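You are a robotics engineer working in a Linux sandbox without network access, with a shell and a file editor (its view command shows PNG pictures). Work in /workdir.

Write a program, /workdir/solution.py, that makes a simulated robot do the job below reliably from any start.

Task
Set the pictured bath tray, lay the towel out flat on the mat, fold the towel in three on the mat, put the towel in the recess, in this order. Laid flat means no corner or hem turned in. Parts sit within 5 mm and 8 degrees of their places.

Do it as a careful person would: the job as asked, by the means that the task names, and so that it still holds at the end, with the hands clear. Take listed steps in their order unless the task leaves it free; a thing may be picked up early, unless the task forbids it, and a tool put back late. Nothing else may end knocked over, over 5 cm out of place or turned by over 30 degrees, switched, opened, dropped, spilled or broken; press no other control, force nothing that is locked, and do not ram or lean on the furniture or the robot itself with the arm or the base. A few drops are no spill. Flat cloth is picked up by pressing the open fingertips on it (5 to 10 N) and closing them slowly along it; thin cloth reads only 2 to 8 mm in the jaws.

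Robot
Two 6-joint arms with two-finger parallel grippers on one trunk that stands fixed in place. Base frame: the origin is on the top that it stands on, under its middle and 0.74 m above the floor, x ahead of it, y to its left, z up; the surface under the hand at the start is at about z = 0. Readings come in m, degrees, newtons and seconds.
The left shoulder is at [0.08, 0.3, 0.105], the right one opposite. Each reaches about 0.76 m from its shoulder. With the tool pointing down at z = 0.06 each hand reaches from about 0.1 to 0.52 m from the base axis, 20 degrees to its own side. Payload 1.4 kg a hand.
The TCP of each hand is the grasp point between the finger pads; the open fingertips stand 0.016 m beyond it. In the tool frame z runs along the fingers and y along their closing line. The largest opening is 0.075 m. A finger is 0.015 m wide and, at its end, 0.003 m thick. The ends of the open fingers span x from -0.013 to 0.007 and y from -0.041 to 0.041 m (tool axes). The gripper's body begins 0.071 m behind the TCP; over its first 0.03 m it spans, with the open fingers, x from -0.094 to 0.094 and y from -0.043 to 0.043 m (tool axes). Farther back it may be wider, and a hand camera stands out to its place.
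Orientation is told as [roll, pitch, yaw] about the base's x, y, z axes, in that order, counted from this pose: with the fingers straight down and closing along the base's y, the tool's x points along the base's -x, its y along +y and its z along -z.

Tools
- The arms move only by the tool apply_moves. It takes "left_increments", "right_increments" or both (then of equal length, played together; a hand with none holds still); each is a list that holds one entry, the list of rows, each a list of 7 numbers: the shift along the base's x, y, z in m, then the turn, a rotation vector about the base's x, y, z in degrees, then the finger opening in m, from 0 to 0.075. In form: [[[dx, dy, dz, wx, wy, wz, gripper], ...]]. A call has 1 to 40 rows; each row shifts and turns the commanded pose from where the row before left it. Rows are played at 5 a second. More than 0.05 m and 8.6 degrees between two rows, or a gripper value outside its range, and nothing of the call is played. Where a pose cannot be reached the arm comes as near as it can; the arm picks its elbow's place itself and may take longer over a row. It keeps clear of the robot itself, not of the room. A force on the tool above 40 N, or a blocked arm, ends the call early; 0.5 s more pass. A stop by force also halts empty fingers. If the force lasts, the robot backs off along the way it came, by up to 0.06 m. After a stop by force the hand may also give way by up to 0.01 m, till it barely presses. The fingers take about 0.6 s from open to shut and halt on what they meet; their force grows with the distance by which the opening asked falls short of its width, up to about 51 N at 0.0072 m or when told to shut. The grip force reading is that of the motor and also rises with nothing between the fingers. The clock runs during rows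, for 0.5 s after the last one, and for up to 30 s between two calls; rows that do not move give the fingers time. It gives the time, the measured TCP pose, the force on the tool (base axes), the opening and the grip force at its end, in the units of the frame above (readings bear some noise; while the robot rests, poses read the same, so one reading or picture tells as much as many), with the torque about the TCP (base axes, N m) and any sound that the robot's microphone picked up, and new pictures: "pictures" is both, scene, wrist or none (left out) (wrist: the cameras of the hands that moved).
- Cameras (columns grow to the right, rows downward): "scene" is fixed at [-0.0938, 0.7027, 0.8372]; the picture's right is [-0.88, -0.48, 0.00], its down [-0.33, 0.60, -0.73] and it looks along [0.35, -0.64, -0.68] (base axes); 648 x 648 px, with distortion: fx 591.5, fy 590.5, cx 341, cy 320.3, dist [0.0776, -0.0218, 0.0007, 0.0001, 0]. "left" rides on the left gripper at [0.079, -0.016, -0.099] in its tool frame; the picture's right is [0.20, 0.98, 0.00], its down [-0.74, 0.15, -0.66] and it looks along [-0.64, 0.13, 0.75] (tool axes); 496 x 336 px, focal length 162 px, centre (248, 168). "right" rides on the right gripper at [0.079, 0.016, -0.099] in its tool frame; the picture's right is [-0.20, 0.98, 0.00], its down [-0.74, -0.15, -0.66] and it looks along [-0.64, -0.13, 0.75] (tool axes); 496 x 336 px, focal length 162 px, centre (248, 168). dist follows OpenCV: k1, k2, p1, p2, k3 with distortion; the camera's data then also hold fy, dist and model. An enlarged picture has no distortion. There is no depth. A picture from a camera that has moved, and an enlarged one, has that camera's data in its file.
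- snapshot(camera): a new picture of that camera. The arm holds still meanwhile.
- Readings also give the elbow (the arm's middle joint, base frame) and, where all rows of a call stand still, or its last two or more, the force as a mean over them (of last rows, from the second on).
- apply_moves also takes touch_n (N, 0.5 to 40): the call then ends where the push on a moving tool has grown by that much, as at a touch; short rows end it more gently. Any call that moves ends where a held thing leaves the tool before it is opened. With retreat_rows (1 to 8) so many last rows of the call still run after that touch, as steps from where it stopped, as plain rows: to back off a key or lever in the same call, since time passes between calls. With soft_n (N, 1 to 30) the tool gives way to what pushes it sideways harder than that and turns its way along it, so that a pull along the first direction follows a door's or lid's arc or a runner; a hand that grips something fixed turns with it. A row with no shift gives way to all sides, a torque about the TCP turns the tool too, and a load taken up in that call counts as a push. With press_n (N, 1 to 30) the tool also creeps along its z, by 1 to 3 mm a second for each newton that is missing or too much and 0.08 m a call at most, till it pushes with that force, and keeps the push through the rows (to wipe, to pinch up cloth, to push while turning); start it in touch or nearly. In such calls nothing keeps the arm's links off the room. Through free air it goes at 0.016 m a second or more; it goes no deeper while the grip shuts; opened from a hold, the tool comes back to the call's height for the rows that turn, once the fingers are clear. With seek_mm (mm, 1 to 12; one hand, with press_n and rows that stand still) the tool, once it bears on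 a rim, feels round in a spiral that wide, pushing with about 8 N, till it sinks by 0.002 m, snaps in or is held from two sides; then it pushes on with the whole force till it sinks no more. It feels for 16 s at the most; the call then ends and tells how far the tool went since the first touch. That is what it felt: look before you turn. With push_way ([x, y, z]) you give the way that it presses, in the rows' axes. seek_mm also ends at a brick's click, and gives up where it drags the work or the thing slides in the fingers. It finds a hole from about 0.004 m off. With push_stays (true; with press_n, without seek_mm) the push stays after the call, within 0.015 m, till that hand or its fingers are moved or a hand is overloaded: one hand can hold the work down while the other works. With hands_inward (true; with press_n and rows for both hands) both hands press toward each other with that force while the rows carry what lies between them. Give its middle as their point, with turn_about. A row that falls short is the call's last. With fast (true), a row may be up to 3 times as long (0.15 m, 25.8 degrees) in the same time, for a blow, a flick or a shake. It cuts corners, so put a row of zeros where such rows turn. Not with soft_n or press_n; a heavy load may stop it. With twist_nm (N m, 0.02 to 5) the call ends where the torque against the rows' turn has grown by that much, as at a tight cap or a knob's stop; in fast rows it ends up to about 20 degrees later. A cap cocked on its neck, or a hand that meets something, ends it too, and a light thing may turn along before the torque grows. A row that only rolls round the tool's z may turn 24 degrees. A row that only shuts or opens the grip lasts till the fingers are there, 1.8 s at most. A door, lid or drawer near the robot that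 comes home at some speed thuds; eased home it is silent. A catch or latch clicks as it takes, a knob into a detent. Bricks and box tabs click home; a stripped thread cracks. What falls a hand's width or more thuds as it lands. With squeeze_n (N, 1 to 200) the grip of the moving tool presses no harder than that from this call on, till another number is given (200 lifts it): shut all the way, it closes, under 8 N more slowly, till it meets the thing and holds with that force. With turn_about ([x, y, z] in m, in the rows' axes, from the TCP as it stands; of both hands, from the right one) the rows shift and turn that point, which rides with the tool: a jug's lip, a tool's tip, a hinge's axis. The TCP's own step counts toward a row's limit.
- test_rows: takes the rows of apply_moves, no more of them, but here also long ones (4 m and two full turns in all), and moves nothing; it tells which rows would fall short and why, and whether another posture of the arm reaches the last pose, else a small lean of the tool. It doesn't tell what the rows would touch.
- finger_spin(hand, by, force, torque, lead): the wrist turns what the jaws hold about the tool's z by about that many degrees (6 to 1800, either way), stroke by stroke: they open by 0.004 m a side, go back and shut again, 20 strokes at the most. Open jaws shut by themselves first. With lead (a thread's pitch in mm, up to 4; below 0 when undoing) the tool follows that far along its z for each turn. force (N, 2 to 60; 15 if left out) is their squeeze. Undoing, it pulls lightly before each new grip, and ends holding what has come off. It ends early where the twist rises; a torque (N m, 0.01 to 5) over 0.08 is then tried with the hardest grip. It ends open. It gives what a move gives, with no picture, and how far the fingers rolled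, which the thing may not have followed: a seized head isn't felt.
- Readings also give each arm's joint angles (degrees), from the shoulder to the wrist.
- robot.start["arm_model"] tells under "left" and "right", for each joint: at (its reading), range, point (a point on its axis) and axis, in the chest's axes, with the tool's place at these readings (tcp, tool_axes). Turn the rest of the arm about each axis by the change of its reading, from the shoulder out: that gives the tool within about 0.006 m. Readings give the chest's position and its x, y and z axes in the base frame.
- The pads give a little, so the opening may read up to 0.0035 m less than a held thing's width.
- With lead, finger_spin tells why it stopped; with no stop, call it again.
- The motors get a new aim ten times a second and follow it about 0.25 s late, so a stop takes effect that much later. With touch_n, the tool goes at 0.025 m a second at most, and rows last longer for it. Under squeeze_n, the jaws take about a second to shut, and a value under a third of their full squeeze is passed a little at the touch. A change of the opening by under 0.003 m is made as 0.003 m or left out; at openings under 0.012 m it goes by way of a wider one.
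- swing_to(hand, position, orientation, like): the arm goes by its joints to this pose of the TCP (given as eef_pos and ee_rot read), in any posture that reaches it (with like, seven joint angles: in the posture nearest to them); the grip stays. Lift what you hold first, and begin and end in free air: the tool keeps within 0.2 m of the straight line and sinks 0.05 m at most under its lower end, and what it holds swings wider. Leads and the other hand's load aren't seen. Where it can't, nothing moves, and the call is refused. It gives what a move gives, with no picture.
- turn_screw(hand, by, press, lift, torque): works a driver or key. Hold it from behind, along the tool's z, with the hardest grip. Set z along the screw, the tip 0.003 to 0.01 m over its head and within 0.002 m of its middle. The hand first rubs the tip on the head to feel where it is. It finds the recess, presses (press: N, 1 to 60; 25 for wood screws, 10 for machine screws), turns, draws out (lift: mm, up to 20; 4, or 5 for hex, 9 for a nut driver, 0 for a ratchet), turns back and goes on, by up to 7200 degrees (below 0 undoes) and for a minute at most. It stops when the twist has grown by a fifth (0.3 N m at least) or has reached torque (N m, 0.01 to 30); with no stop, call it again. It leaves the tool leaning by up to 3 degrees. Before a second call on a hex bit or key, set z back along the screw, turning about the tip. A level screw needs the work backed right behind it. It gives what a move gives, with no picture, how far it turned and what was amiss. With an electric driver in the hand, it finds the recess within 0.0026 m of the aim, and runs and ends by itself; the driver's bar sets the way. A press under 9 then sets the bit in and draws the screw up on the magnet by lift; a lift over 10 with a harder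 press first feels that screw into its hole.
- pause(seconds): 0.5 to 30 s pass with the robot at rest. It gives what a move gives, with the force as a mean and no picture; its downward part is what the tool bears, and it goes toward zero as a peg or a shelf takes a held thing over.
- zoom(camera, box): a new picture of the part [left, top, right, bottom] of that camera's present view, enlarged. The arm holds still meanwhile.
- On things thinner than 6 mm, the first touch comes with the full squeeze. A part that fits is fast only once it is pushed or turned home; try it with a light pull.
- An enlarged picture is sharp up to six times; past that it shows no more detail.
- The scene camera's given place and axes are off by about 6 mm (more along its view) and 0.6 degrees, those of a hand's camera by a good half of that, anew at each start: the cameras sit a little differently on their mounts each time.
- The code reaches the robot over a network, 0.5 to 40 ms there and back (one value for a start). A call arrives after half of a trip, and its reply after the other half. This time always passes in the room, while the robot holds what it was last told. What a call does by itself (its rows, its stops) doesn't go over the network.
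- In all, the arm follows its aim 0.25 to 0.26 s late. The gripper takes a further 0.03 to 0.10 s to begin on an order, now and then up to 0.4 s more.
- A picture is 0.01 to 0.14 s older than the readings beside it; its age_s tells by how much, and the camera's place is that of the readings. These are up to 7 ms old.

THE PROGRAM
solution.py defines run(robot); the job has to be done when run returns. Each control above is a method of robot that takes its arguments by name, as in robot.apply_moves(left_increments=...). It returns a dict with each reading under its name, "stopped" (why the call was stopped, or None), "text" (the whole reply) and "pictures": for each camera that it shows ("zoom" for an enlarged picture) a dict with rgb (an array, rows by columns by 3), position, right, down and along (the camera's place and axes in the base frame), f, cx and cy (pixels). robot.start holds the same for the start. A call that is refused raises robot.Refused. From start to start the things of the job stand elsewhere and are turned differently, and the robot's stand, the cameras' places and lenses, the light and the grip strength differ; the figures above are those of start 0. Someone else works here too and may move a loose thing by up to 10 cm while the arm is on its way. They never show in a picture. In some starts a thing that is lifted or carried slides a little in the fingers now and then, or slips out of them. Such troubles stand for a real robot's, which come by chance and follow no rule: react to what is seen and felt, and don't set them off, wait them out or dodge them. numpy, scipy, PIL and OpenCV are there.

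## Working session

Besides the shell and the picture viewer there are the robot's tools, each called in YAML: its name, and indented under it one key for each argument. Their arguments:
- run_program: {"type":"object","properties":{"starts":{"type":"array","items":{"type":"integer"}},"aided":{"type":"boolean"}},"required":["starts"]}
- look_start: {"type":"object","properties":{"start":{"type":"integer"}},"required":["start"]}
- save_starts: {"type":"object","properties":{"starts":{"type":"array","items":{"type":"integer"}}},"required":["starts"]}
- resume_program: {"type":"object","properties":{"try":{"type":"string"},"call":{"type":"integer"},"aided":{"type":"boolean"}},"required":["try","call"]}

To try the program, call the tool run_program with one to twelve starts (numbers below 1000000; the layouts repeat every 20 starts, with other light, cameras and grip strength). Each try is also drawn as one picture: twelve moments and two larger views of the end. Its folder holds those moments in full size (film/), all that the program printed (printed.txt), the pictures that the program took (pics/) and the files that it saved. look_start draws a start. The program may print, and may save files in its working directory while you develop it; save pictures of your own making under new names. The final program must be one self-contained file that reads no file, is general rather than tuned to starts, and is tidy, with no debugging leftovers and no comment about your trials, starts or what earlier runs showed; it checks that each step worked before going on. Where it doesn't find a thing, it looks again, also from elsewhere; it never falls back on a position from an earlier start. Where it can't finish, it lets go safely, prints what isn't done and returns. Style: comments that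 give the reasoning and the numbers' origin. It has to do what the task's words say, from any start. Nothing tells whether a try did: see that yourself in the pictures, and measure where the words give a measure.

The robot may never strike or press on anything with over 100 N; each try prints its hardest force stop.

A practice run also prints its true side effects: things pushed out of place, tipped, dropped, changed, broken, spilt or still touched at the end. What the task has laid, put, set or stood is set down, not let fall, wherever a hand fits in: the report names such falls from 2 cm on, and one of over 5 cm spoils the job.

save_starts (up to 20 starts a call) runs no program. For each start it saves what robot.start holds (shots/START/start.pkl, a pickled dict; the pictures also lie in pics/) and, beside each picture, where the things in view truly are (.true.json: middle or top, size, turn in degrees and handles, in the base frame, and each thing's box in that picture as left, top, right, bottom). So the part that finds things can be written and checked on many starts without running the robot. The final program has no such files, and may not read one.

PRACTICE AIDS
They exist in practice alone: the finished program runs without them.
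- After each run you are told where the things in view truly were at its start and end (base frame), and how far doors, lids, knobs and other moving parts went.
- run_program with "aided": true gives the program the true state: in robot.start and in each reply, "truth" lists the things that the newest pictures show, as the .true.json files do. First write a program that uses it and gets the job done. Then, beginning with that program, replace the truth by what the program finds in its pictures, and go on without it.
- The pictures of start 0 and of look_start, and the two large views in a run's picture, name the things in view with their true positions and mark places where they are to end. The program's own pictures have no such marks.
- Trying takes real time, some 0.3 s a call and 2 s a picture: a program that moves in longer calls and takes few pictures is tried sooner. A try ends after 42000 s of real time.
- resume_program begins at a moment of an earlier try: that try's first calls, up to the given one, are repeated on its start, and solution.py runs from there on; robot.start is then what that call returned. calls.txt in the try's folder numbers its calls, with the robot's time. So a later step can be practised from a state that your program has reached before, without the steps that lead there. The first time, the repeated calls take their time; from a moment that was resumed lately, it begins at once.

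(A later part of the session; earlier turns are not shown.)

```bash
cd /workdir; cat src/e_tray.py
```

```text
# ---------------------------------------------------------------- setting the tray

SURE = 0.85  # a score of `Thing.confirm` that the right thing nearly always passes
SQUEEZE = 12  # newtons: many times any part's weight, and gentle enough for the card tub
DISH_WALL = 0.004
# The height of each part's foot above that of what it sits in or on.
FLOOR = {"mouthwash": 0.008, "lotion": 0.008, "bath oil": 0.008, "tub": 0.012,
         "lid": 0.066, "dish": 0.016, "soap": 0.004}
# How high above its foot each part is held: the tall ones at the TCP, the flat ones at the
# fingertips, which then stay above the table and above the rim of what receives them.
HOLD_HEIGHT = {"mouthwash": 0.052, "lotion": 0.052, "bath oil": 0.052, "tub": 0.046,
               "lid": 0.004, "dish": 0.008, "soap": 0.011}

# Where a part is to stand, the height of the rim round that place, and what it rests on.
Place = collections.namedtuple("Place", "frame rim support")
# The hand's poses at a part and clear above it, and how wide the fingers stand in between.
Reach = collections.namedtuple("Reach", "cost tool hover opening width")


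def holds(thing):
    """Ways to hold a part, grouped by what stays the same when it is turned into its place.

    Each is the tool's pose in the part's frame; the fingers lean only about their closing line."""
    groups = {}
    for spin in range(0, 360, 12 if thing.round else 90):
        lengthwise = not thing.round and spin % 180 == 90
        width, middles = 2 * thing.half[0 if lengthwise else 1], [0.0]
        if width > 0.06:  # the dish is too long for the jaws, but its end walls can be pinched
            width, middles = DISH_WALL, (thing.half[0] - DISH_WALL / 2) * np.array([-1, 1])
        for tilt, middle in itertools.product(range(-56, 57, 7), middles):
            axes = tool_axes(spin * DEG, tilt * DEG)
            pad = [0, 0, 0] if thing.height > 0.04 else [0.006 * np.clip(tilt / 14, -1, 1), 0, TIP]
            hold = pose([middle, 0, HOLD_HEIGHT[thing.name]] - axes @ pad, axes)
            groups.setdefault((tilt, width, np.sign(middle * axes[0, 1])), []).append(hold)
    return groups


def strain(arm, q):
    """A cost for postures near a joint's limit or with the wrist turned far."""
    margins = np.minimum(q - arm.limits[:, 0], arm.limits[:, 1] - q)
    margins[2] = q[2] - 28 * DEG
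    return float(np.maximum(1 - margins / (15 * DEG), 0).sum() + abs(q[4] - 90 * DEG) / 3 + abs(q[5]) / 8)


def sits(thing, goal):
    """Whether a part is in its place, with a little to spare on the task's 5 mm and 8 degrees."""
    off = inverse(goal) @ thing.frame
    turn = 0.0 if thing.round else wrap(heading(off[:3, 0]), math.pi)
    return norm(off[:2, 3]) < 0.0045 and abs(off[2, 3]) < 0.004 and off[2, 2] > math.cos(6 * DEG) and abs(turn) < 7 * DEG


class TraySetter:
    """Finds the loose parts and puts each into its place with the arm on the tray's side."""

    def __init__(self, rig):
        self.rig, self.room = rig, rig.room
        self.arm = min(rig.arms, key=lambda arm: norm(arm.foot[:2] - rig.survey.tray[:2, 3]))
        self.parts = {thing.name: thing for thing in tray_parts()}
        self.placed, self.missed = [], []  # names of the parts that are in place, and of those that were moved
        self.held = self.grasp = self.width = None  # the part in the hand, its pose there, its width

    def seat(self, thing):
        """The place where a part belongs."""
        tray, floor = self.rig.survey.tray, FLOOR[thing.name]
        if thing.name in HOLE_X:
            return Place(tray @ pose([HOLE_X[thing.name], ROW_Y, floor]), TRAY_TOP, "tray")
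        if thing.name == "dish":
            return Place(tray @ flat_pose(POCKET_X, ROW_Y, 90 * DEG, floor), TRAY_TOP, "tray")
        base = self.parts["tub" if thing.name == "lid" else "dish"]
        if base.name not in self.placed:
            raise Trouble(f"the {thing.name} has no {base.name} to go on")
        x, y, _ = base.middle
        z = FLOOR[base.name]
        return Place(flat_pose(x, y, heading(base.frame[:3, 0]), z + floor), z + base.height, base.name)

    def parking(self, thing):
        """A free place on the table, in easy reach, at which to set a part down and take it anew."""
        spots = self.spots(wide=False)[::7]
        spots = spots[abs(np.linalg.norm(spots - self.arm.foot, axis=1) - 0.33) < 0.07]
        spot = max(spots, key=lambda spot: self.room.clearance(as_balls([spot + 0.01 * UP]), ("table", thing.name)))
        return Place(flat_pose(*spot[:2], self.arm.bearing(spot)), 0.0, "table")

    # -- finding

    def spots(self, wide):
        """Where loose parts may be: beside the tray, or else anywhere within the arm's reach."""
        tray, arm = self.rig.survey.tray, self.arm
        spots = apply(tray, table_grid((-0.36, 0.36), (-0.6, 0.3) if wide else (-0.42, -0.13), 0.006).reshape(-1, 3))
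        local, from_foot = apply(inverse(tray), spots), spots[:, :2] - arm.foot[:2]
        on_tray = (abs(local[:, :2]) < TRAY_HALF).all(axis=1)
        in_recess = (abs(local[:, :2] - [0, RECESS_Y]) < RECESS_HALF).all(axis=1)
        spots[:, 2] = np.select([in_recess, on_tray], [RECESS_FLOOR, TRAY_TOP])
        on_foot_plate = (abs(from_foot) < [0.06, 0.115]).all(axis=1)
        return spots[~on_foot_plate & (np.linalg.norm(from_foot, axis=1) < 0.72) & (card_clearance(spots, tray) > 0.01)]

    def take_stock(self, wanted):
        """Find the parts that are still loose, from new sides and farther round till `wanted` is sure."""
        loose = [name for name in ("lid", "mouthwash", "bath oil", "tub", "lotion", "soap", "dish")
                 if name not in self.placed]  # the most distinct ones first
        views = []
        for count in range(1, 12):
            spots = self.spots(wide=count > 7)
            if wanted.frame is not None and count <= 7:  # it can't be far from where it last was
                around = self.spots(wide=True)
                around = around[np.linalg.norm(around[:, :2] - wanted.middle[:2], axis=1) < 0.16]
                spots = around if count > 4 else np.unique(np.vstack([spots, around]).round(6), axis=0)
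            views.append(self.rig.look_at(self.arm, spots[::len(spots) // 70 + 1], 0.33, 70 * DEG, views[-3:]))
            if count < 3:
                continue
            found = {name: self.parts[name] for name in self.placed}
            for thing in (self.parts[name] for name in loose):
                frame, score = self.find(thing, views[-3:], spots, found.values())
                note('stock', count, thing.name, round(score, 2), err(self.rig, thing, frame))
                if score > SURE:
                    thing.frame, found[thing.name] = frame, thing
                elif thing is not wanted and thing.name in self.room.things and not self.gone(thing, views[-3:]):
                    found[thing.name] = thing
            self.room.things = found
            self.room.note_strangers(views[-3:], self.spots(wide=True))
            if len(found) == len(self.parts) or (wanted.name in found and count > 3):
                return
        raise Trouble(f"the {wanted.name} was not found")

    def find(self, thing, views, spots, others):
        """A part's best pose and score: where it last was, else upright, else fallen over, else leaning."""
        views = [view.without([other.corners() for other in others]) for view in views]
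        for other in others:
            spots = spots[other.distance(spots) > 0.012]
        best = thing.search(views, spots)
        if thing.frame is not None:
            frame, score = thing.confirm(thing.frame, views)
            if score > SURE and score > best[1] - 0.3:
                return frame, score
        if best[1] < SURE:
            best = max(best, thing.search(views, spots, fallen=True), key=lambda entry: entry[1])
        if best[1] < SURE and thing.frame is not None:
            best = max(best, thing.search_leaning(views), key=lambda entry: entry[1])
        return best

    def gone(self, thing, views):
        """Whether a part is missing from a place that the pictures show well."""
        views = [view.without([other.corners() for other in self.room.things.values() if other is not thing])
                 for view in views if norm(thing.middle - view.eye) < 0.4]
        return thing.match(thing.frame, views)[1] > 0.8 and thing.climb([thing.frame], views, 0.004)[1] < 0.12

    def inspect(self, thing, frame):
        """A whole and an enlarged picture of a part at about this pose; the rest is masked in the second."""
        view = self.rig.look(self.arm, [thing.corners(frame)])
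        close = self.rig.look_closer(self.arm, view, (thing.corners(frame)[::5, None] + 0.022 * BALL[::5]).reshape(-1, 3))
        distance = norm(apply(frame, thing.height / 2 * UP) - view.eye)
        return view, close.without([other.corners() for other in self.room.things.values()
                                    if other is not thing and norm(other.middle - view.eye) < distance - 0.03])

    # -- planning

    def reach(self, thing, frame, hold, width, near, inserting):
        """The best straight way between a hover and a hold on a part at this pose, or None."""
        rig, arm, tool = self.rig, self.arm, frame @ hold
        if abs(tool[2, 1]) > 0.15 or (inserting and arm.solve(shifted(tool, 0.035 * UP)) is None):
            return None
        load = [apply(inverse(hold), thing.skin)]
        rise = max(thing.corners(frame)[:, 2].max() + 0.02 - tips_of(tool)[2], 0.06)
        best = None
        for back in (UP, UP - tool[:3, 2], -tool[:3, 2])[:1 if tool[2, 2] < -0.99 else 3]:
            hover = shifted(tool, rise * back / max(back[2], 0.3))
            way = [arm.solve(between(tool, hover, share)) for share in (0, 0.35, 0.7, 1)]
            if any(q is None for q in way):
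                continue
            for slack, penalty in ((0.016, 0), (0.009, 0.4)) if inserting else ((0.03, 0), (0.018, 0.4)):
                opening = min(width + slack, FULL_OPEN)
                gap = min(rig.gap(arm, q, opening, load, near=(*near, thing.name)) for q in way)
                cost = (strain(arm, way[0]) + strain(arm, way[-1])) / 2 + 0.3 * (back is not UP)
                cost += 2.5 * max(1 - gap / 0.018, 0) ** 2 + penalty
                if gap > 0.002 and (best is None or cost < best.cost):
                    best = Reach(cost, tool, hover, opening, width)
                if gap > 0.015:
                    return best
        return best

    def best_reach(self, thing, options, width, near, inserting=False):
        """The cheapest reach among (pose of the part, hold) options; the least strained are tried first."""
        postures = [(self.arm.solve(frame @ hold, 4 * DEG), frame, hold) for frame, hold in options]
        ranked = sorted(((strain(self.arm, q), frame, hold) for q, frame, hold in postures if q is not None),
                        key=lambda entry: entry[0])
        best = None
        for least, frame, hold in ranked:
            if best and least > best.cost:
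                break
            reach = self.reach(thing, frame, hold, width, near, inserting)
            if reach and (best is None or reach.cost < best.cost):
                best = reach
        return best

    def plan_setting(self, thing, hold, width, place):
        step = 12 if thing.round or place.support == "table" else 180
        options = [(place.frame @ flat_pose(0, 0, turn * DEG), hold) for turn in range(0, 360, step)]
        return self.best_reach(thing, options, width, ("table", "tray", place.support), inserting=True)

    def plan_picking(self, thing, place):
        """The best reach for the part among those that can also set it down at the place, or None."""
        near = ("table",) if thing.corners()[:, 2].min() < 0.003 else ("table", "tray", "tub", "dish")
        least, best = math.inf, None
        for (tilt, width, _), group in sorted(holds(thing).items(), key=lambda entry: abs(entry[0][0])):
            # Upright fingers across the part's short side give the surest hold.
            cost = abs(tilt) / 45 + 0.5 * (width > 2 * thing.half[1]) + 2.0 * (width == DISH_WALL)
            picking = cost < least and self.best_reach(thing, [(thing.frame, hold) for hold in group], width, near)
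            if picking and cost + picking.cost < least:
                setting = self.plan_setting(thing, group[0], width, place)
                if setting and cost + picking.cost + setting.cost < least:
                    least, best = cost + picking.cost + setting.cost, picking
        return best

    # -- doing

    def holding(self):
        return self.held is not None and abs(self.arm.width - self.width) < min(0.006, 0.75 * self.width)

    def pick(self, thing, place):
        """Take a part, after a last look from above it, so that it can be set down at the place."""
        rig, arm = self.rig, self.arm
        for _ in range(3):
            reach = self.plan_picking(thing, place)
            if reach is None:
                raise Trouble(f"the {thing.name} is out of reach")
            note('pick plan', thing.name, round(reach.cost, 1), 'tilt', round(math.asin(-reach.tool[2, 0]) / DEG), reach.opening, place.support)
            rig.travel(arm, arm.solve(reach.hover), reach.opening, rest=1)
            view, close = self.inspect(thing, thing.frame)
            frame, score = thing.confirm(thing.climb([thing.frame], [close], 0.003)[0], [close])
            note('last look', view.fitted, round(score, 2), err(rig, thing, frame))
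            if score < 0.8 * SURE:
                raise Trouble(f"the {thing.name} is no longer where it was")
            for other in self.room.things.values():  # a part that has been moved may now be in the way
                if other.name not in (thing.name, *self.placed, *self.missed) and self.gone(other, [view]):
                    self.missed.append(other.name)
                    raise Trouble(f"the {other.name} is no longer where it was")
            change, thing.frame = frame @ inverse(thing.frame), frame
            if thing.round and frame[2, 2] > 0.9:  # its turn means nothing
                change = pose(frame[:3, 3] - (inverse(change) @ frame)[:3, 3])
            tool, hover = change @ reach.tool, change @ reach.hover
            if norm(tool[:3, 3] - reach.tool[:3, 3]) < 0.012:
                break
        # The picture tells where the hand truly is; the moves are made relative to that.
        local = arm.camera() @ inverse(view.frame)
        aim, tool, hover = apply(inverse(frame), tool[:3, 3]), local @ tool, local @ hover
        rig.slide({arm: between(hover, tool, 0.25)})
        rig.slide({arm: tool}, step=0.018)
        rig.settle({arm: tool}, 0.0015)
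        grasp = inverse(arm.hand()) @ local @ frame
        rig.set_grip({arm: 0.0}, rest=2, squeeze_n=SQUEEZE)
        grasp[1, 3] -= apply(grasp, aim)[1]  # the fingers centre what they grip
        self.held, self.grasp, self.width = thing, grasp, reach.width
        del self.room.things[thing.name]
        note('gripped', arm.width, reach.width, err(rig, thing, thing.frame))
        if not self.holding():
            self.let_go(reach.opening, hover)
            raise Trouble(f"the fingers missed the {thing.name}")
        rig.slide({arm: between(tool, hover, min(1.0, 0.04 / (hover[2, 3] - tool[2, 3])))}, step=0.02)

    def let_go(self, opening, hover):
        self.held = None
        self.rig.set_grip({self.arm: opening}, rest=1)
        self.rig.slide({self.arm: hover}, step=0.022)

    def track(self):
        """Refit the held part's pose in the hand. Returns what turns a true pose into one for the arm's model."""
        arm, thing = self.arm, self.held
        if not self.holding():
            raise Trouble(f"the {thing.name} has slipped out of the fingers")
        view, close = self.inspect(thing, arm.hand() @ self.grasp)
        close.hidden[:] = 0  # the fingers' masks would hide the part's sides, which tell the most
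        local = arm.camera() @ inverse(view.frame)
        hand = inverse(local) @ arm.hand()
        # Between flat pads it can only slide along them and turn about the closing line.
        expected, axes = hand @ self.grasp, hand[:3, :3][:, [0, 2, 1]]
        frame, share = thing.fit(expected, [close], [0.0015, 0.0015, 0.002, DEG, DEG, 1.5 * DEG], axes)
        note('held', view.fitted, round(share, 2), 'at', (frame[:3, 3] * 1000).round(1), err(self.rig, thing, frame))
        if share < 0.62:
            slid, slid_share = thing.search_slid(expected, close, hand)
            note('   wide', round(slid_share, 2), ((slid - frame)[:3, 3] * 1000).round(1), err(self.rig, thing, slid))
            if slid_share > share + 0.13:
                frame, share = slid, slid_share
        thing.frame = frame if share > 0.3 else expected
        self.grasp = inverse(hand) @ thing.frame
        return local

    def carry_over(self, place):
        """Bring the held part above the place. Returns the reach, and the pose that the part is to get."""
        rig, arm, thing = self.rig, self.arm, self.held
        reach = self.plan_setting(thing, inverse(self.grasp), self.width, place)
        if reach is None:
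            raise Trouble(f"the {thing.name} cannot be brought to its place as it is held")
        goal = arm.solve(shifted(reach.tool, (place.rim - place.frame[2, 3] + 0.016) * UP))
        rig.travel(arm, goal, rest=1, load=[apply(self.grasp, thing.skin)], near=("table",))
        return reach, reach.tool @ self.grasp

    def set_down(self, place):
        """Lower the held part into its place, looking at it between the moves, and let go."""
        rig, arm, thing = self.rig, self.arm, self.held
        depth = place.rim - place.frame[2, 3]
        probe = min(depth, 0.007)  # shallow enough not to tip a part that lands on the rim
        # After a miss the aim is moved, first along the line of sight, where pictures are least sure.
        nudges = [np.array(nudge) * 0.0025 for nudge in ((0, 0), (1, 0), (-1, 0), (0, 1), (0, -1))]
        reach, local, aimed = None, self.track(), 0
        for _ in range(24):
            if reach is None or norm((goal @ inverse(self.grasp) - reach.tool)[:3]) > 0.2:  # it has turned in the hand
                reach, goal = self.carry_over(place)
                local, aimed = self.track(), 0
                continue
            sight = unit((goal[:3, 3] - arm.camera()[:3, 3]) * [1, 1, 0])
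            tool = local @ shifted(goal, nudges[0] @ [sight, np.cross(UP, sight)]) @ inverse(self.grasp)
            over = shifted(tool, (depth + 0.003) * UP)
            if norm((arm.hand() - over)[:3, 3]) > 0.003 and aimed < 3:
                rig.slide({arm: over}, step=0.01)
                rig.settle({arm: over}, 0.0008)
                local, aimed = self.track(), aimed + 1
                continue
            rig.settle({arm: over}, 0.001)
            rig.slide({arm: shifted(tool, (depth - probe) * UP)}, step=0.005, rest=1)
            local = self.track()
            note('probe', ((thing.frame[:3, 3] - goal[:3, 3]) * 1000).round(1), round((arm.hand() - tool)[2, 3] * 1000, 1), depth - probe, LOG[-3][2].get('right_ft_force'))
            if thing.frame[2, 3] < place.rim - probe + 0.004 and thing.frame[2, 2] > math.cos(7 * DEG):
                rig.slide({arm: shifted(arm.hand(), (goal[2, 3] - thing.frame[2, 3] - 0.001) * UP)}, step=0.005, rest=1)
                note('down', round((arm.hand() - tool)[2, 3] * 1000, 1), LOG[-1][2].get('right_ft_force'))
                thing.frame = inverse(local) @ arm.hand() @ self.grasp
                return self.let_go(reach.opening, shifted(arm.hand(), (reach.hover - reach.tool)[:3, 3]))
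            rig.slide({arm: shifted(arm.hand(), 0.016 * UP)}, step=0.01)
            local, aimed, nudges = self.track(), 0, nudges[1:]
            if not nudges:
                break
        raise Trouble(f"the {thing.name} does not go into its place")

    def check(self, thing, goal):
        """Measure where a part has come to rest; if it can't be seen there, it stays unknown."""
        _, close = self.inspect(thing, goal)
        fits = [thing.fit(goal, [close], [0.0015, 0.0015, 0.002, 1.5 * DEG, 1.5 * DEG, 3 * DEG]),
                thing.fit(thing.frame, [close], [0.003, 0.003, 0.004, 5 * DEG, 5 * DEG, 5 * DEG])]
        frame, share = fits[fits[1][1] > fits[0][1] + 0.13]
        score = share + thing.match(frame, [close])[0]
        note('CHECK', thing.name, round(score, 2), np.round([fits[0][1], fits[1][1]], 2), ((frame[:3, 3] - goal[:3, 3]) * 1000).round(1), err(self.rig, thing, frame), TRUTH.get(NAMES[thing.name], {}).get('centre'))
        if score > 0.7 * SURE:
            thing.frame, self.room.things[thing.name] = frame, thing

    def free_hand(self):
        """After trouble: set down whatever is still held, as low as it can go, and raise the hand."""
        rig, arm, thing = self.rig, self.arm, self.held
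        if self.holding():
            with excused():
                return self.set_down(self.parking(thing))
        if self.holding():
            skin = apply(arm.hand() @ self.grasp, thing.skin)
            drop = next(z for z in np.arange(0, 1, 0.002) if self.room.clearance(as_balls(skin - z * UP)) < 0.001)
            with excused():
                rig.sweep({arm: [shifted(arm.hand(), -drop * UP)]}, step=0.01)
            thing.frame = arm.hand() @ self.grasp
        opening = max(arm.grip, min(self.width + 0.016, FULL_OPEN)) if thing else arm.grip
        self.held = None
        with excused():
            rig.set_grip({arm: opening}, rest=1)
            rig.sweep({arm: [shifted(arm.hand(), max(0.13 - arm.hand()[2, 3], 0.01) * UP)]}, step=0.022)

    def put(self, thing):
        """Put a part into its place, starting over from a new look whenever something goes wrong."""
        for attempts_left in range(8, -1, -1):
            place = self.seat(thing)
            if thing.name not in self.room.things:
                self.take_stock(thing)
            if sits(thing, place.frame):
                return self.placed.append(thing.name)
            if attempts_left == 0:
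                raise Trouble(f"the {thing.name} could not be put in its place")
            try:
                if self.plan_picking(thing, place) is None:
                    place = self.parking(thing)
                self.pick(thing, place)
                self.set_down(place)
                self.check(thing, thing.frame if place.support == "table" else place.frame)
            except Trouble as trouble:
                print(f"Trying again: {trouble}.")
                note('TROUBLE', trouble)
                self.room.things.pop(thing.name, None)
                self.free_hand()
```

```bash
cd /workdir; sed -n 1,290p src/f_towel.py
```

```text
# ---------------------------------------------------------------- seeing the towel

TOWEL = 0.30  # its side, as measured on the mat
CLOTH = 0.004  # its thickness

# A corner of the outline: its place, its number along the outline, its angle, the ways of
# the two edges that leave it, and how likely it is a corner of the towel itself.
Corner = collections.namedtuple("Corner", "place index angle edges trust")


class Outline:
    """The towel's outline at height z, from pictures taken from above."""

    CELL, STEP = 0.001, 0.002  # the sizes of the map's cells and of the steps along the outline

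    def __init__(self, looks, mat, z):
        """`looks` are pairs of a whole picture and an enlargement of it."""
        self.z, grid = z, table_grid((0.0, 0.8), (-0.4, 0.85), self.CELL) + z * UP
        on_strip = apply(inverse(mat), grid)[..., 0] < -MAT_HALF - 0.005
        blue = np.full(grid.shape[:2], np.nan)
        for views in looks:
            seen = np.full(grid.shape[:2], np.nan)
            for view in views:
                pixels = view.project(grid)
                towel = np.where(on_strip, view.sample(pixels, view.looks(like_lit_towel)),
                                 view.sample(pixels, view.looks(like_towel)))
                seen = np.where(view.shows(pixels), towel, seen)
            blue = np.fmin(blue, seen)  # what stands up spreads in each picture, but to different sides
        mask = cv2.morphologyEx((blue > 0.5).astype(np.uint8), cv2.MORPH_OPEN, np.ones((3, 3)))
        mask = cv2.morphologyEx(mask, cv2.MORPH_CLOSE, np.ones((5, 5)))
        contours, _ = cv2.findContours(mask, cv2.RETR_EXTERNAL, cv2.CHAIN_APPROX_NONE)
        contour = max(contours, key=cv2.contourArea, default=np.zeros((1, 1, 2), np.int32))
        self.area = cv2.contourArea(contour) * self.CELL ** 2
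        self.found = self.area > 0.003
        if self.found:
            columns, rows = contour[:, 0].T
            unseen = cv2.dilate(np.isnan(blue).astype(np.uint8), np.ones((7, 7)))
            self.cut = grid[rows, columns][unseen[rows, columns] > 0] * [1, 1, 0]  # where only the sight of it ends
            self.whole = len(self.cut) < 10
            points = ndimage.gaussian_filter1d(grid[rows, columns] * [1, 1, 0], 1.5, axis=0, mode="wrap")
            anticlockwise = np.cross(points, np.roll(points, -1, axis=0))[:, 2].sum() > 0
            self.points = along_outline(points if anticlockwise else points[::-1], self.STEP)[0]
            moments = cv2.moments(contour)
            self.middle = grid[round(moments["m01"] / moments["m00"]), round(moments["m10"] / moments["m00"])] * [1, 1, 0]
            self.fit_box(heading(mat[:3, 0]))

    def fit_box(self, yaw):
        """The smallest rectangle round it, with its x axis nearest to this heading."""
        turn = wrap(cv2.minAreaRect((1000 * self.points[:, :2]).astype(np.float32))[2] * DEG - yaw, 90 * DEG)
        local = self.points @ rot((yaw + turn) * UP)
        low, high = local.min(axis=0), local.max(axis=0)
        self.box = flat_pose(0, 0, yaw + turn) @ pose((low + high) / 2)
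        self.size = (high - low)[:2]
        self.fill = self.area / self.size.prod()
        self.quad = {signs: self.square_corner(signs) for signs in itertools.product((-1, 1), repeat=2)}
        self.blunt = cdist(list(self.quad.values()), self.points).min(axis=1).max()  # a corner turned in shows here

    def square_corner(self, signs):
        """Where the two edges meet that run toward a corner of the box, each fitted from 1.5 to 6 cm off."""
        local = apply(inverse(self.box), self.points)[:, :2] * signs
        tip = local[local.sum(axis=1).argmax()]
        lines = []
        for axis in (0, 1):
            back, aside = (tip - local)[:, 1 - axis], abs(tip - local)[:, axis]
            edge = local[(back > 0.015) & (back < 0.06) & (aside < 0.012 + 0.5 * back)]
            lines.append(np.polyfit(edge[:, 1 - axis], edge[:, axis], 1) if len(edge) > 5 else (0, tip[axis]))
        (a, b), (c, d) = lines
        return apply(self.box, [*(np.linalg.solve([[1, -a], [-c, 1]], [b, d]) * signs), 0])

    def stretch(self, first, count):
        """So many steps of the outline from a point on; backward if negative."""
        return self.points[(first + np.sign(count) * np.arange(abs(count) + 1)) % len(self.points)]

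    def corners(self):
        """Where the outline turns outward by more than 50 degrees within 2 cm."""
        back, ahead = (np.roll(self.points, k, axis=0) - self.points for k in (10, -10))
        angles = (np.arctan2(back[:, 1], back[:, 0]) - np.arctan2(ahead[:, 1], ahead[:, 0])) % (2 * math.pi)
        corners = []
        for k in np.flatnonzero((angles == ndimage.minimum_filter1d(angles, 21, mode="wrap")) & (angles < 130 * DEG)):
            sides = [self.stretch(k, count) for count in (25, -25)]
            edges = [unit(side[17] - side[3]) for side in sides]
            angle = math.acos(edges[0] @ edges[1])
            # A real corner is square with straight hems where it lies flat, and pointed where it curls.
            square = math.exp(-((angle / DEG - 87) / 16) ** 2 - (max(map(bow, sides)) / 0.005) ** 2)
            trust = max(square, np.interp(angle / DEG, (60, 95, 125), (0.65, 0.45, 0.15)))
            seen = cdist([self.points[k]], self.cut).min(initial=1) > 0.006
            corners.append(Corner(self.points[k], k, angle, edges, trust if seen else 0.1))
        return corners

    def hem(self, one, other):
        """The shorter stretch of outline between two corners."""
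        return self.stretch(one.index, round(wrap(other.index - one.index, len(self.points))))

    def agrees(self, view, spot):
        """Whether a picture shows the towel's edge near this spot about where the outline has it."""
        points = self.points[np.linalg.norm(self.points - spot * [1, 1, 0], axis=1) < 0.07]
        inward = np.cross(UP, np.gradient(self.points, axis=0))[np.linalg.norm(self.points - spot * [1, 1, 0], axis=1) < 0.07]
        inner, outer = (view.project(points + side * 0.008 * inward / self.STEP + CLOTH * UP) for side in (1, -1))
        shown = view.shows(inner) & view.shows(outer)
        inside, outside = (view.sample(pixels, view.looks(like_towel))[shown] > 0.5 for pixels in (inner, outer))
        return shown.sum() < 15 or (inside.mean() > 0.6 and outside.mean() < 0.85)


def bow(points):
    """How far a line of points strays from the straight line between its ends."""
    return abs(np.cross(unit(points[-1] - points[0]), points - points[0])[:, 2]).max()


# ---------------------------------------------------------------- handling the towel

PINCH = 0.034  # the opening from which the fingers gather a ridge of cloth
RIDGE = 0.006  # what that ridge then reads
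# Out of the cameras' way, with the hands above all that stands on the table (degrees).
REST = {"left": (-35, -15, 90, 80, 90, 0), "right": (0, -15, 90, 80, 90, 0)}

# A way to pinch: its cost, the spot between the fingertips, the heading of the closing line, the opening.
Pinch = collections.namedtuple("Pinch", "cost spot closing opening")


def corner_pinches(corner, toward, opening):
    """Ways to pinch a corner, the hem toward this place being the one that is to be held.

    Flat cloth buckles best when the fingers close along a hem; a curled point is gripped across."""
    hem, side = sorted(corner.edges, key=lambda edge: -edge @ (toward - corner.place))
    if corner.angle < 68 * DEG:
        middle = unit(hem + side)
        spot = corner.place + np.clip(0.012 / math.tan(corner.angle / 2), 0.022, 0.036) * opening / PINCH * middle
        return [Pinch(0.0, spot, heading(middle) + 90 * DEG, opening), Pinch(0.9, spot, heading(middle), opening)]
    return [Pinch(cost, corner.place + (opening / 2 + 0.005) * along + 0.014 * other, heading(along), opening)
            for cost, along, other in ((0.0, hem, side), (0.5, side, hem))]


def yaw_of(tool):
    """The yaw of a tool whose closing line is about level."""
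    return heading(tool[:3, 1]) - 90 * DEG


class TowelHandler:
    """Spreads the towel, folds it and carries it to the recess, judging each step by its outline."""

    def __init__(self, rig):
        self.rig, self.mat = rig, rig.survey.mat
        self.arms = self.left, self.right = rig.arms
        self.sides = {self.left: 1, self.right: -1}
        self.expected = apply(self.mat, [0, 2 * MAT_HALF, 0])  # where to look first: beside the mat
        self.opening, self.misses = PINCH, 0
        # Of the room that the mat leaves round the towel, 25 mm are used to bring it where both arms reach best.
        self.target = self.mat @ pose(np.clip(apply(inverse(self.mat), [0.36, 0.06, 0]), -0.025, 0.025))

    def rest(self, arm):
        return np.radians(REST[arm.name])

    def look(self, z=CLOTH):
        """The towel's outline. It looks again from other sides while a part is hidden, and elsewhere if it sees none."""
        rig, arm = self.rig, self.left
        places = [apply(self.mat, place) for place in ([0, 0, 0], [0, 0.45, 0], [0, -0.25, 0], [-0.15, 0.2, 0])]
        if abs(self.right.q - self.rest(self.right)).max() > 3 * DEG:
            rig.travel(self.right, self.rest(self.right))
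        looks = []
        for _ in range(7):
            area = self.expected + table_grid((-0.19, 0.2), (-0.19, 0.2), 0.095).reshape(-1, 3)
            view = rig.look_at(arm, area, 0.42, 85 * DEG, [view for view, _ in looks])
            looks.append([each.without([apply(rig.survey.tray, CARD)]) for each in (view, rig.look_closer(arm, view, area))])
            outline = Outline(looks, rig.survey.mat, z)
            if outline.found:
                self.expected = outline.middle
                if outline.whole or len(looks) == 3:
                    note('TOWEL', view.fitted, len(looks), outline.whole, round(outline.area / TOWEL ** 2, 3), 'size', outline.size, 'fill', round(outline.fill, 3), 'blunt', round(outline.blunt, 4), 'at', outline.box[:2, 3], round(heading(outline.box[:3, 0]) / DEG), towel_truth(rig))
                    return outline
            elif places:
                self.expected, looks = places.pop(0), []
        raise Trouble("the towel was not found")

    # -- planning

    def pinch_poses(self, arm, pinches):
        """(cost, pose, pinch) for the ways in which an arm can do these pinches, the cheapest first.

        Both fingertips must bear on the table, so the hand leans only about its closing line."""
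        options = []
        for pinch, side, off in itertools.product(pinches, (-90, 90), (0, -12, 12, -24, 24)):
            for tilt in sorted(range(-44, 45, 4), key=abs):
                tool = tips_at(pinch.spot, tool_axes(pinch.closing + (side + off) * DEG, tilt * DEG))
                low, high = (arm.solve(shifted(tool, z * UP), 4 * DEG) for z in (-0.01, 0.03))
                if low is not None and high is not None and min(arm.own_gap(low), arm.own_gap(high)) > 0.003:
                    if self.rig.gap(arm, high, pinch.opening, beside=self.rest(self.rig.other(arm))) > 0.003:
                        options.append((pinch.cost + abs(off) / 30 + (tilt / 35) ** 2 + strain(arm, low) / 2, tool, pinch))
                    break
        return sorted(options, key=lambda option: option[0])

    def clearance(self, tools, near=("table",)):
        """The least gap of the arms with their fingertips at these poses {arm: pose}."""
        postures = {arm: leaning(arm, tool) for arm, tool in tools.items()}
        if any(q is None for q in postures.values()):
            return -math.inf
        other = {arm: postures.get(self.rig.other(arm), self.rest(self.rig.other(arm))) for arm in tools}
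        return min(self.rig.gap(arm, q, PINCH, beside=other[arm], near=near) for arm, q in postures.items())

    def plan_pair(self, pinches, judge):
        """The cheapest way for both hands to do one of their pinches {arm: pinches} and go on from there.

        judge(tools) gives the cost of going on, and the poses at which the arms must keep clear.
        Returns the cost and {arm: (pose, pinch)}, or infinity and None."""
        options = [self.pinch_poses(arm, pinches[arm])[:12] for arm in self.arms]
        ranked = []
        for pair in itertools.product(*options):
            tools = {arm: option[1] for arm, option in zip(self.arms, pair)}
            cost, later = judge(tools)
            ranked.append((cost + pair[0][0] + pair[1][0], pair, [tools, *later]))
        for cost, pair, stages in sorted(ranked, key=lambda entry: entry[0])[:40]:
            if all(self.clearance(tools) > -0.001 for tools in stages):
                return cost, {arm: option[1:] for arm, option in zip(self.arms, pair)}
        return math.inf, None

    # -- pinching and letting go

    def closing_shifts(self, plan):
        """How far each of two hands has to give way as it closes, so that its inner finger stays put."""
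        if len(plan) == 1:
            return {arm: np.zeros(3) for arm in plan}
        shifts = {}
        for arm, (tool, pinch) in plan.items():
            inward = unit(plan[self.rig.other(arm)][1].spot - pinch.spot)
            shifts[arm] = (pinch.opening - RIDGE) / 2 * (inward @ tool[:3, 1]) * tool[:3, 1]
        return shifts

    def pinch(self, plan, outline):
        """Pinch up the cloth as planned {arm: (pose, pinch)} and lift it a little."""
        rig, shifts = self.rig, self.closing_shifts(plan)
        tools = {arm: tool for arm, (tool, _) in plan.items()}
        note('pinch', {a.name: (tips_of(T)[:2], round(yaw_of(T) / DEG), round(math.acos(-T[2, 2]) / DEG), p.cost, p.opening) for a, (T, p) in plan.items()})
        goals = {arm: leaning(arm, shifted(tools[arm], 0.1 * UP)) if arm in plan else self.rest(arm) for arm in self.arms}
        if any(q is None for q in goals.values()):
            raise Trouble("the towel is out of reach")
        rig.travel_together(goals)
        rig.set_grip({arm: pinch.opening for arm, (_, pinch) in plan.items()})
        if not all([outline.agrees(rig.look(arm), pinch.spot) for arm, (_, pinch) in plan.items()]):
            raise Trouble("the towel is no longer where it was")
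        rig.sweep({arm: [shifted(tool, 0.025 * UP)] for arm, tool in tools.items()})
        low = {arm: shifted(tool, (outline.z + 0.007) * UP) for arm, tool in tools.items()}
        rig.slide(low)
        rig.settle(low, 0.002)
        press = {"press_n": 7, "push_way": [0, 0, -1]}
        rig.move({arm: [] for arm in plan}, rest=6, **press)
        state(rig, 'pressed')
        shares = np.linspace(0.2, 1, 5)
        rig.move({arm: [straight(arm, shifted(arm.hand(), shifts[arm]))(share) for share in shares] for arm in plan},
                 {arm: (1 - shares) * pinch.opening for arm, (_, pinch) in plan.items()}, squeeze_n=200, **press)
        state(rig, 'shut')
        self.check_hold(plan)

    def check_hold(self, arms):
        if min(arm.width for arm in arms) < 0.0015:
            self.misses += 1
            raise Trouble("the fingers have no hold on the towel")

    def haul(self, keys, step=0.025):
        """Sweep with the cloth in the fingers."""
        self.rig.sweep(keys, step)
        self.check_hold(keys)

    def release(self, plan, spread=True):
        """Open the fingers, giving the cloth back the room that the pinch took, and rise."""
        rig, shares = self.rig, np.linspace(0.25, 1, 4)
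        shifts = self.closing_shifts({arm: (arm.hand(), pinch._replace(spot=tips_of(arm.hand()))) for arm, (_, pinch) in plan.items()})
        rig.sweep({arm: [shifted(arm.hand(), -shifts[arm] * spread)] for arm in plan}, 0.006,
                  {arm: RIDGE + shares * (pinch.opening - RIDGE) for arm, (_, pinch) in plan.items()})
        state(rig, 'released')

    def rise(self, arms):
        self.rig.sweep({arm: [shifted(arm.hand(), (z - tips_of(arm.hand())[2]) * UP) for z in (0.06, 0.12)] for arm in arms})

    def free_hands(self):
        """After trouble: put down whatever cloth is still held, open the fingers and raise the hands."""
        rig = self.rig
        holding = [arm for arm in self.arms if arm.grip < RIDGE and arm.width > 0.0015]
        for arm in holding:
            tips = tips_of(arm.hand())
            over_tray = inside_rectangle(tips, rig.survey.places[:3], TRAY_HALF) > -0.02
            with excused():
                rig.sweep({arm: [tips_at(tips * [1, 1, 0] + (0.04 if over_tray else 0.02) * UP,
                                         tool_axes(yaw_of(arm.hand())))]}, 0.025)
        for arm in self.arms:
            if tips_of(arm.hand())[2] < 0.11 or arm in holding:
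                with excused():
                    rig.set_grip({arm: max(arm.grip, PINCH)}, rest=1)
                    self.rise([arm])
```

```bash
cd /workdir; sed -n 290,530p src/f_towel.py
```

```text
    # -- spreading

    def drag(self, outline, goal, corners):
        """Pull the towel toward a place by one of these corners, low over the table, so that it unrolls."""
        way = unit(goal - outline.middle)
        options = []
        for corner, arm in itertools.product(corners, self.arms):
            lead = unit(corner.place - outline.middle) @ way
            if self.sides[arm] * apply(inverse(self.mat), corner.place)[1] > -0.2:
                for cost, tool, pinch in self.pinch_poses(arm, corner_pinches(corner, outline.middle, self.opening))[:3]:
                    options.append((cost + 2.5 * (1 - corner.trust) + 3 * (1 - lead) + (arm is self.right), arm, tool, pinch))
        # The last stretch comes from the far side, which leaves the near hem lying along the mat's.
        stops = [goal + [0.1, 0.18 * -np.sign(way[1]), 0], goal]
        for _, arm, tool, pinch in sorted(options, key=lambda option: option[0]):
            keys = [shifted(tool, 0.035 * UP)]
            for stop in stops if norm(goal - pinch.spot) > 0.3 else stops[1:]:
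                bearing = arm.bearing(stop)
                keys.append(tips_at(stop + 0.035 * UP, tool_axes(bearing + np.clip(wrap(yaw_of(tool) - bearing), -1.5, 1.5))))
            keys.append(shifted(keys[-1], -0.027 * UP))
            if all(self.clearance({arm: key}) > -0.001 for key in keys):
                plan = {arm: (tool, pinch)}
                self.pinch(plan, outline)
                self.haul({arm: keys[:1]})
                self.haul({arm: keys[1:]})
                self.release(plan)
                self.rise(plan)
                self.expected = goal - 0.17 * way
                return
        raise Trouble("no corner of the towel is in reach")

    def lay_keys(self, tools, side, span, insets):
        """The poses from the top of the hang to the end of the lay, for a hem that ends up on this side (1: far).

        The hands sink on an arc within the cloth's length, and tow it only at the end, which draws it smooth."""
        turn = wrap(heading(self.target[:3, 1]) - heading(tips_of(tools[self.left]) - tips_of(tools[self.right])))
        keys = {}
        for arm in self.arms:
            yaw = np.clip(wrap(yaw_of(tools[arm]) + turn), *sorted(self.sides[arm] * np.radians([-100, 50])))
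            end = side * (TOWEL / 2 - insets[arm])
            start = max(-side * (TOWEL / 2 + 0.025), 0.195 - self.target[0, 3])  # the arms' feet are in the way of more
            profile = [(0.6 * start, 0.35), (start, 0.31)]
            profile += [(start + (end - start) * (share + 0.1 * math.sin(math.pi * share)), 0.3 - 0.285 * share)
                        for share in np.linspace(0.15, 1, 6)]
            keys[arm] = [tips_at(apply(self.target, [x, self.sides[arm] * span / 2, z]), tool_axes(yaw))
                         for x, z in (*profile, (end, 0.007))]
        return keys, turn

    def plan_lay(self, outline, trailing):
        """The best pair of corners by which to hang the towel up and lay it out, or None.

        `trailing` is the side on which the last lay has left the hem that hung freely."""
        corners, pairs = outline.corners(), []
        for one, other in itertools.permutations(corners, 2):
            across, hem = one.place - other.place, outline.hem(one, other)
            if not 0.13 < norm(across) < TOWEL + 0.025 or across @ self.target[:3, 1] < -0.2 * norm(across):
                continue
            # Neighbouring corners are a hem's length apart along the outline, and no other lies between.
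            worth = one.trust * other.trust * np.interp(norm(across), (0.13, 0.29), (0.35, 1))
            worth *= np.interp(len(hem) * outline.STEP, (0.2, 0.285, 0.34, 0.5), (0.5, 1, 1, 0.35))
            for corner in corners:
                if cdist([corner.place], hem[5:-5]).min() == 0:
                    worth *= 1 - 0.7 * corner.trust
            taut = bow(hem) < 0.012 and norm(across) > TOWEL - 0.02
            side = 1 if np.cross(across, outline.middle - one.place)[2] > 0 else -1
            cost = -2 * math.log(worth) - taut - 1.5 * (side == trailing)
            pairs.append((cost, one, other, side, taut))
        best = (math.inf, None)
        for cost, one, other, side, taut in sorted(pairs, key=lambda pair: pair[0])[:8]:
            def judge(tools):
                keys, turn = self.lay_keys(tools, side, 0.22, dict.fromkeys(self.arms, 0.014))
                twist = sum(abs(wrap(yaw_of(tools[arm]) + turn - yaw_of(keys[arm][0]))) for arm in self.arms)
                return 1.5 * twist, [{arm: keys[arm][k] for arm in self.arms} for k in (0, 1, -1)]

            if cost < best[0]:
                extra, plan = self.plan_pair({self.left: corner_pinches(one, other.place, self.opening),
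                                              self.right: corner_pinches(other, one.place, self.opening)}, judge)
                note('  pair', one.place[:2], round(one.angle / DEG), round(one.trust, 2), other.place[:2], round(other.angle / DEG), round(other.trust, 2), side, taut, round(cost, 1), round(extra, 1))
                if cost + 0.6 * extra < best[0]:
                    best = (cost + 0.6 * extra, (plan, one.place, other.place, side, taut))
        return best[1]

    def lay(self, outline, plan, one, other, side, taut):
        """Hang the towel up by two corners, so that its folds fall out, and lay it out on the mat."""
        rig, tools = self.rig, {arm: tool for arm, (tool, _) in plan.items()}
        inward = side * np.cross(UP, unit(one - other))
        # Closing across the held hem draws more of the cloth in front of the fingers.
        insets = {arm: np.clip((pinch.spot - one) @ inward + (pinch.opening - RIDGE) / 2 * abs(tool[:3, 1] @ inward), 0.01, 0.04)
                  for arm, (tool, pinch) in plan.items()}
        self.pinch(plan, outline)
        self.haul({arm: [shifted(arm.hand(), 0.05 * UP)] for arm in plan})
        span = norm(tips_of(self.left.hand()) - tips_of(self.right.hand()))
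        keys, _ = self.lay_keys(tools, side, span, insets)
        middle = sum(tips_of(arm.hand()) + tips_of(keys[arm][0]) for arm in plan) / 4
        halfway = {arm: between(tips_at(tips_of(arm.hand()), tool_axes(yaw_of(tools[arm]))), keys[arm][0], 0.5) for arm in plan}
        way = unit(tips_of(halfway[self.left]) - tips_of(halfway[self.right]))
        self.haul({arm: [tips_at(middle + self.sides[arm] * span / 2 * way, halfway[arm][:3, :3]), keys[arm][0]] for arm in plan}, 0.03)
        state(rig, 'up')
        if not taut:
            rig.move({self.left: []}, rest=20, press_n=2.5, push_way=self.target[:3, 1].tolist())
            state(rig, 'taut')
            self.check_hold(plan)
            span = norm(tips_of(self.left.hand()) - tips_of(self.right.hand())) - 0.004
            keys, _ = self.lay_keys(tools, side, span, insets)
        note('span', round(span, 3), taut, side)
        peek(rig, 'hang')
        self.haul({arm: keys[arm][1:-1] for arm in plan})
        ends = {arm: arm.hand(leaning(arm, keys[arm][-1])) for arm in plan}
        rig.slide(ends)
        rig.settle(ends, 0.002)
        self.release(plan)
        self.rise(plan)
        self.expected = self.target[:3, 3]

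    def is_flat(self, outline):
        """Whether the outline is the full square, wholly on the mat and about square to it."""
        square = outline.size.min() > TOWEL - 0.009 and outline.fill > 0.945 and outline.blunt < 0.014
        on_mat = inside_rectangle(outline.points, self.rig.survey.places[3:], np.full(2, MAT_HALF)).min() > 0
        return square and on_mat and abs(wrap(heading(outline.box[:3, 0]) - heading(self.mat[:3, 0]))) < 12 * DEG

    def spread(self):
        """Work the towel till it lies flat on the mat. Returns its outline."""
        trailing, areas = 0, []
        for rounds_left in range(ROUNDS, -1, -1):
            outline = self.look()
            if self.is_flat(outline):
                return outline
            if rounds_left == 0:
                raise Trouble("the towel could not be laid out flat")
            # After a miss, every other pinch gathers more cloth.
            self.opening = PINCH if self.misses % 2 == 0 else 0.05
            away = norm(outline.middle - self.target[:3, 3]) > 0.17
            stuck = len(areas) >= 3 and outline.area < 1.03 * max(areas[-3:-1]) and outline.area < 0.85 * TOWEL ** 2
            try:
                lay = None if away or stuck else self.plan_lay(outline, trailing)
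                if lay:
                    areas.append(outline.area)
                    self.lay(outline, *lay)
                    trailing = -lay[3]
                else:
                    trailing, areas = 0, []
                    self.drag(outline, apply(self.target, [-0.03, -0.13 if away else 0.42, 0]), outline.corners())
            except Trouble as trouble:
                print(f"Trying again: {trouble}.")
                note('TROUBLE', trouble)
                self.free_hands()

    # -- folding and carrying

    def fold_over(self, outline, side, travel):
        """Turn the far (1) or near (-1) hem over, so that it comes to lie this much farther in."""
        rig, box, way = self.rig, outline.box, -side * outline.box[:3, 0]
        pinches = {}
        for arm in self.arms:
            corner = apply(box, [side * outline.size[0] / 2, self.sides[arm] * outline.size[1] / 2, 0])
            along = -self.sides[arm] * box[:3, 1]
            pinches[arm] = [Pinch(0.0, corner + (self.opening / 2 + 0.005) * along + FOLD['inset'] * way, heading(along), self.opening),
                            Pinch(FOLD['across'], corner + 0.014 * along + (self.opening / 2 + FOLD['inset2']) * way, heading(way), self.opening)]
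        run = travel - FOLD['less']

        def arc(tools):
            return {arm: [tips_at(tips_of(tool) * [1, 1, 0] + share * run * way + z * UP, tool_axes(yaw_of(tool)))
                          for share, z in ((0.12, 0.04), (0.35, 0.07), (0.6, 0.07), (0.85, 0.05), (1, FOLD['z']))] for arm, tool in tools.items()}

        _, plan = self.plan_pair(pinches, lambda tools: (0, [{arm: keys[-1] for arm, keys in arc(tools).items()}]))
        if plan is None:
            raise Trouble("the hem to be folded is out of reach")
        self.pinch(plan, outline)
        keys = arc({arm: tips_at(tips_of(arm.hand()), tool[:3, :3]) for arm, (tool, _) in plan.items()})
        self.haul(keys, 0.02)
        rig.settle({arm: arm.hand(leaning(arm, keys[arm][-1])) for arm in plan}, 0.002)
        peek(rig, 'folded')
        self.release(plan)
        peek(rig, 'opened')
        if FOLD['brush']:
            rig.sweep({arm: [shifted(arm.hand(), FOLD['brush'] * way)] for arm in plan}, 0.012)
        self.rise(plan)

    def fold(self, outline):
        """Fold the far third in and the near third over it. Returns the outline."""
        for side, width in ((1, 2 * TOWEL / 3), (-1, TOWEL / 3)):
            before = outline.size[0]
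            for attempts_left in range(3, -1, -1):
                self.opening = PINCH if self.misses % 2 == 0 else 0.05
                try:
                    self.fold_over(outline, side, 2 * (outline.size[0] - width) - (0.005 if side > 0 else 0.005))
                except Trouble as trouble:
                    print(f"Trying again: {trouble}.")
                    note('TROUBLE', trouble)
                    self.free_hands()
                outline = self.look((2 if side > 0 else 3) * CLOTH)
                untouched = abs(outline.size[0] - before) < 0.012 and outline.fill > 0.93
                if not untouched or attempts_left == 0:
                    break
            if not (abs(outline.size[0] - width) < FOLD['tolerance'] and abs(outline.size[1] - TOWEL) < 0.025 and outline.fill > FOLD['fill']):
                raise Trouble("a fold did not come out straight")
        return outline

    def carry(self, outline):
        """Take the folded towel by both ends and lay it lengthwise into the recess."""
        rig = self.rig
        box = outline.box if outline.size[1] > outline.size[0] else outline.box @ flat_pose(0, 0, 90 * DEG)
        length = outline.size.max()
        best = (math.inf, None, None)
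        for turn in (90 * DEG, -90 * DEG):
            goal = rig.survey.tray @ flat_pose(0, RECESS_Y, turn)
            pinches = {}
            for arm in self.arms:
                end, inward = apply(box, [0, self.sides[arm] * length / 2, 0]), -self.sides[arm] * box[:3, 1]
                pinches[arm] = [Pinch(0.0, end + CARRY['along'][0] * inward, heading(inward), CARRY['along'][1]),
                                Pinch(CARRY['cost'], end + CARRY['across'][0] * inward, heading(box[:3, 0]), CARRY['across'][1])]

            def way(tools, goal=goal):
                stages = [(0, 0.05), *((share, 0.085) for share in np.linspace(0.1, 1, 6)), (1, 0.05), (1, RECESS_FLOOR + CARRY['z'])]
                return [{arm: between(box, goal, share) @ pose(z * UP) @ inverse(box) @ tips_at(tips_of(tool) * [1, 1, 0], tool_axes(yaw_of(tool)))
                         for arm, tool in tools.items()} for share, z in stages]

            cost, plan = self.plan_pair(pinches, lambda tools: (0, way(tools)[-2:0:-2]))
            if plan:
                ends = way({arm: tool for arm, (tool, _) in plan.items()})[-1]
                cost += sum((1 + arm.hand(leaning(arm, end))[2, 2]) * 8 for arm, end in ends.items())
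                note('  carry', turn, round(cost, 1))
                best = min(best, (cost, plan, way), key=lambda entry: entry[0])
        _, plan, way = best
        if plan is None:
            raise Trouble("the folded towel is out of reach")
        self.pinch(plan, outline)
        stages = way({arm: tips_at(tips_of(arm.hand()), tool[:3, :3]) for arm, (tool, _) in plan.items()})
        self.haul({arm: [stages[0][arm]] for arm in plan}, 0.015)
        peek(rig, 'lifted')
        self.haul({arm: [stage[arm] for stage in stages[1:-1]] for arm in plan})
        for arm in plan:
            rig.look(arm)  # the tray's edges correct the arm's model for this posture
        peek(rig, 'over')
        self.haul({arm: [stages[-1][arm]] for arm in plan}, 0.012)
        rig.settle({arm: arm.hand(leaning(arm, stages[-1][arm])) for arm in plan}, 0.002)
        state(rig, 'in')
        self.release(plan)
        self.rise(plan)
        self.expected = apply(rig.survey.tray, [0, RECESS_Y, 0])
```

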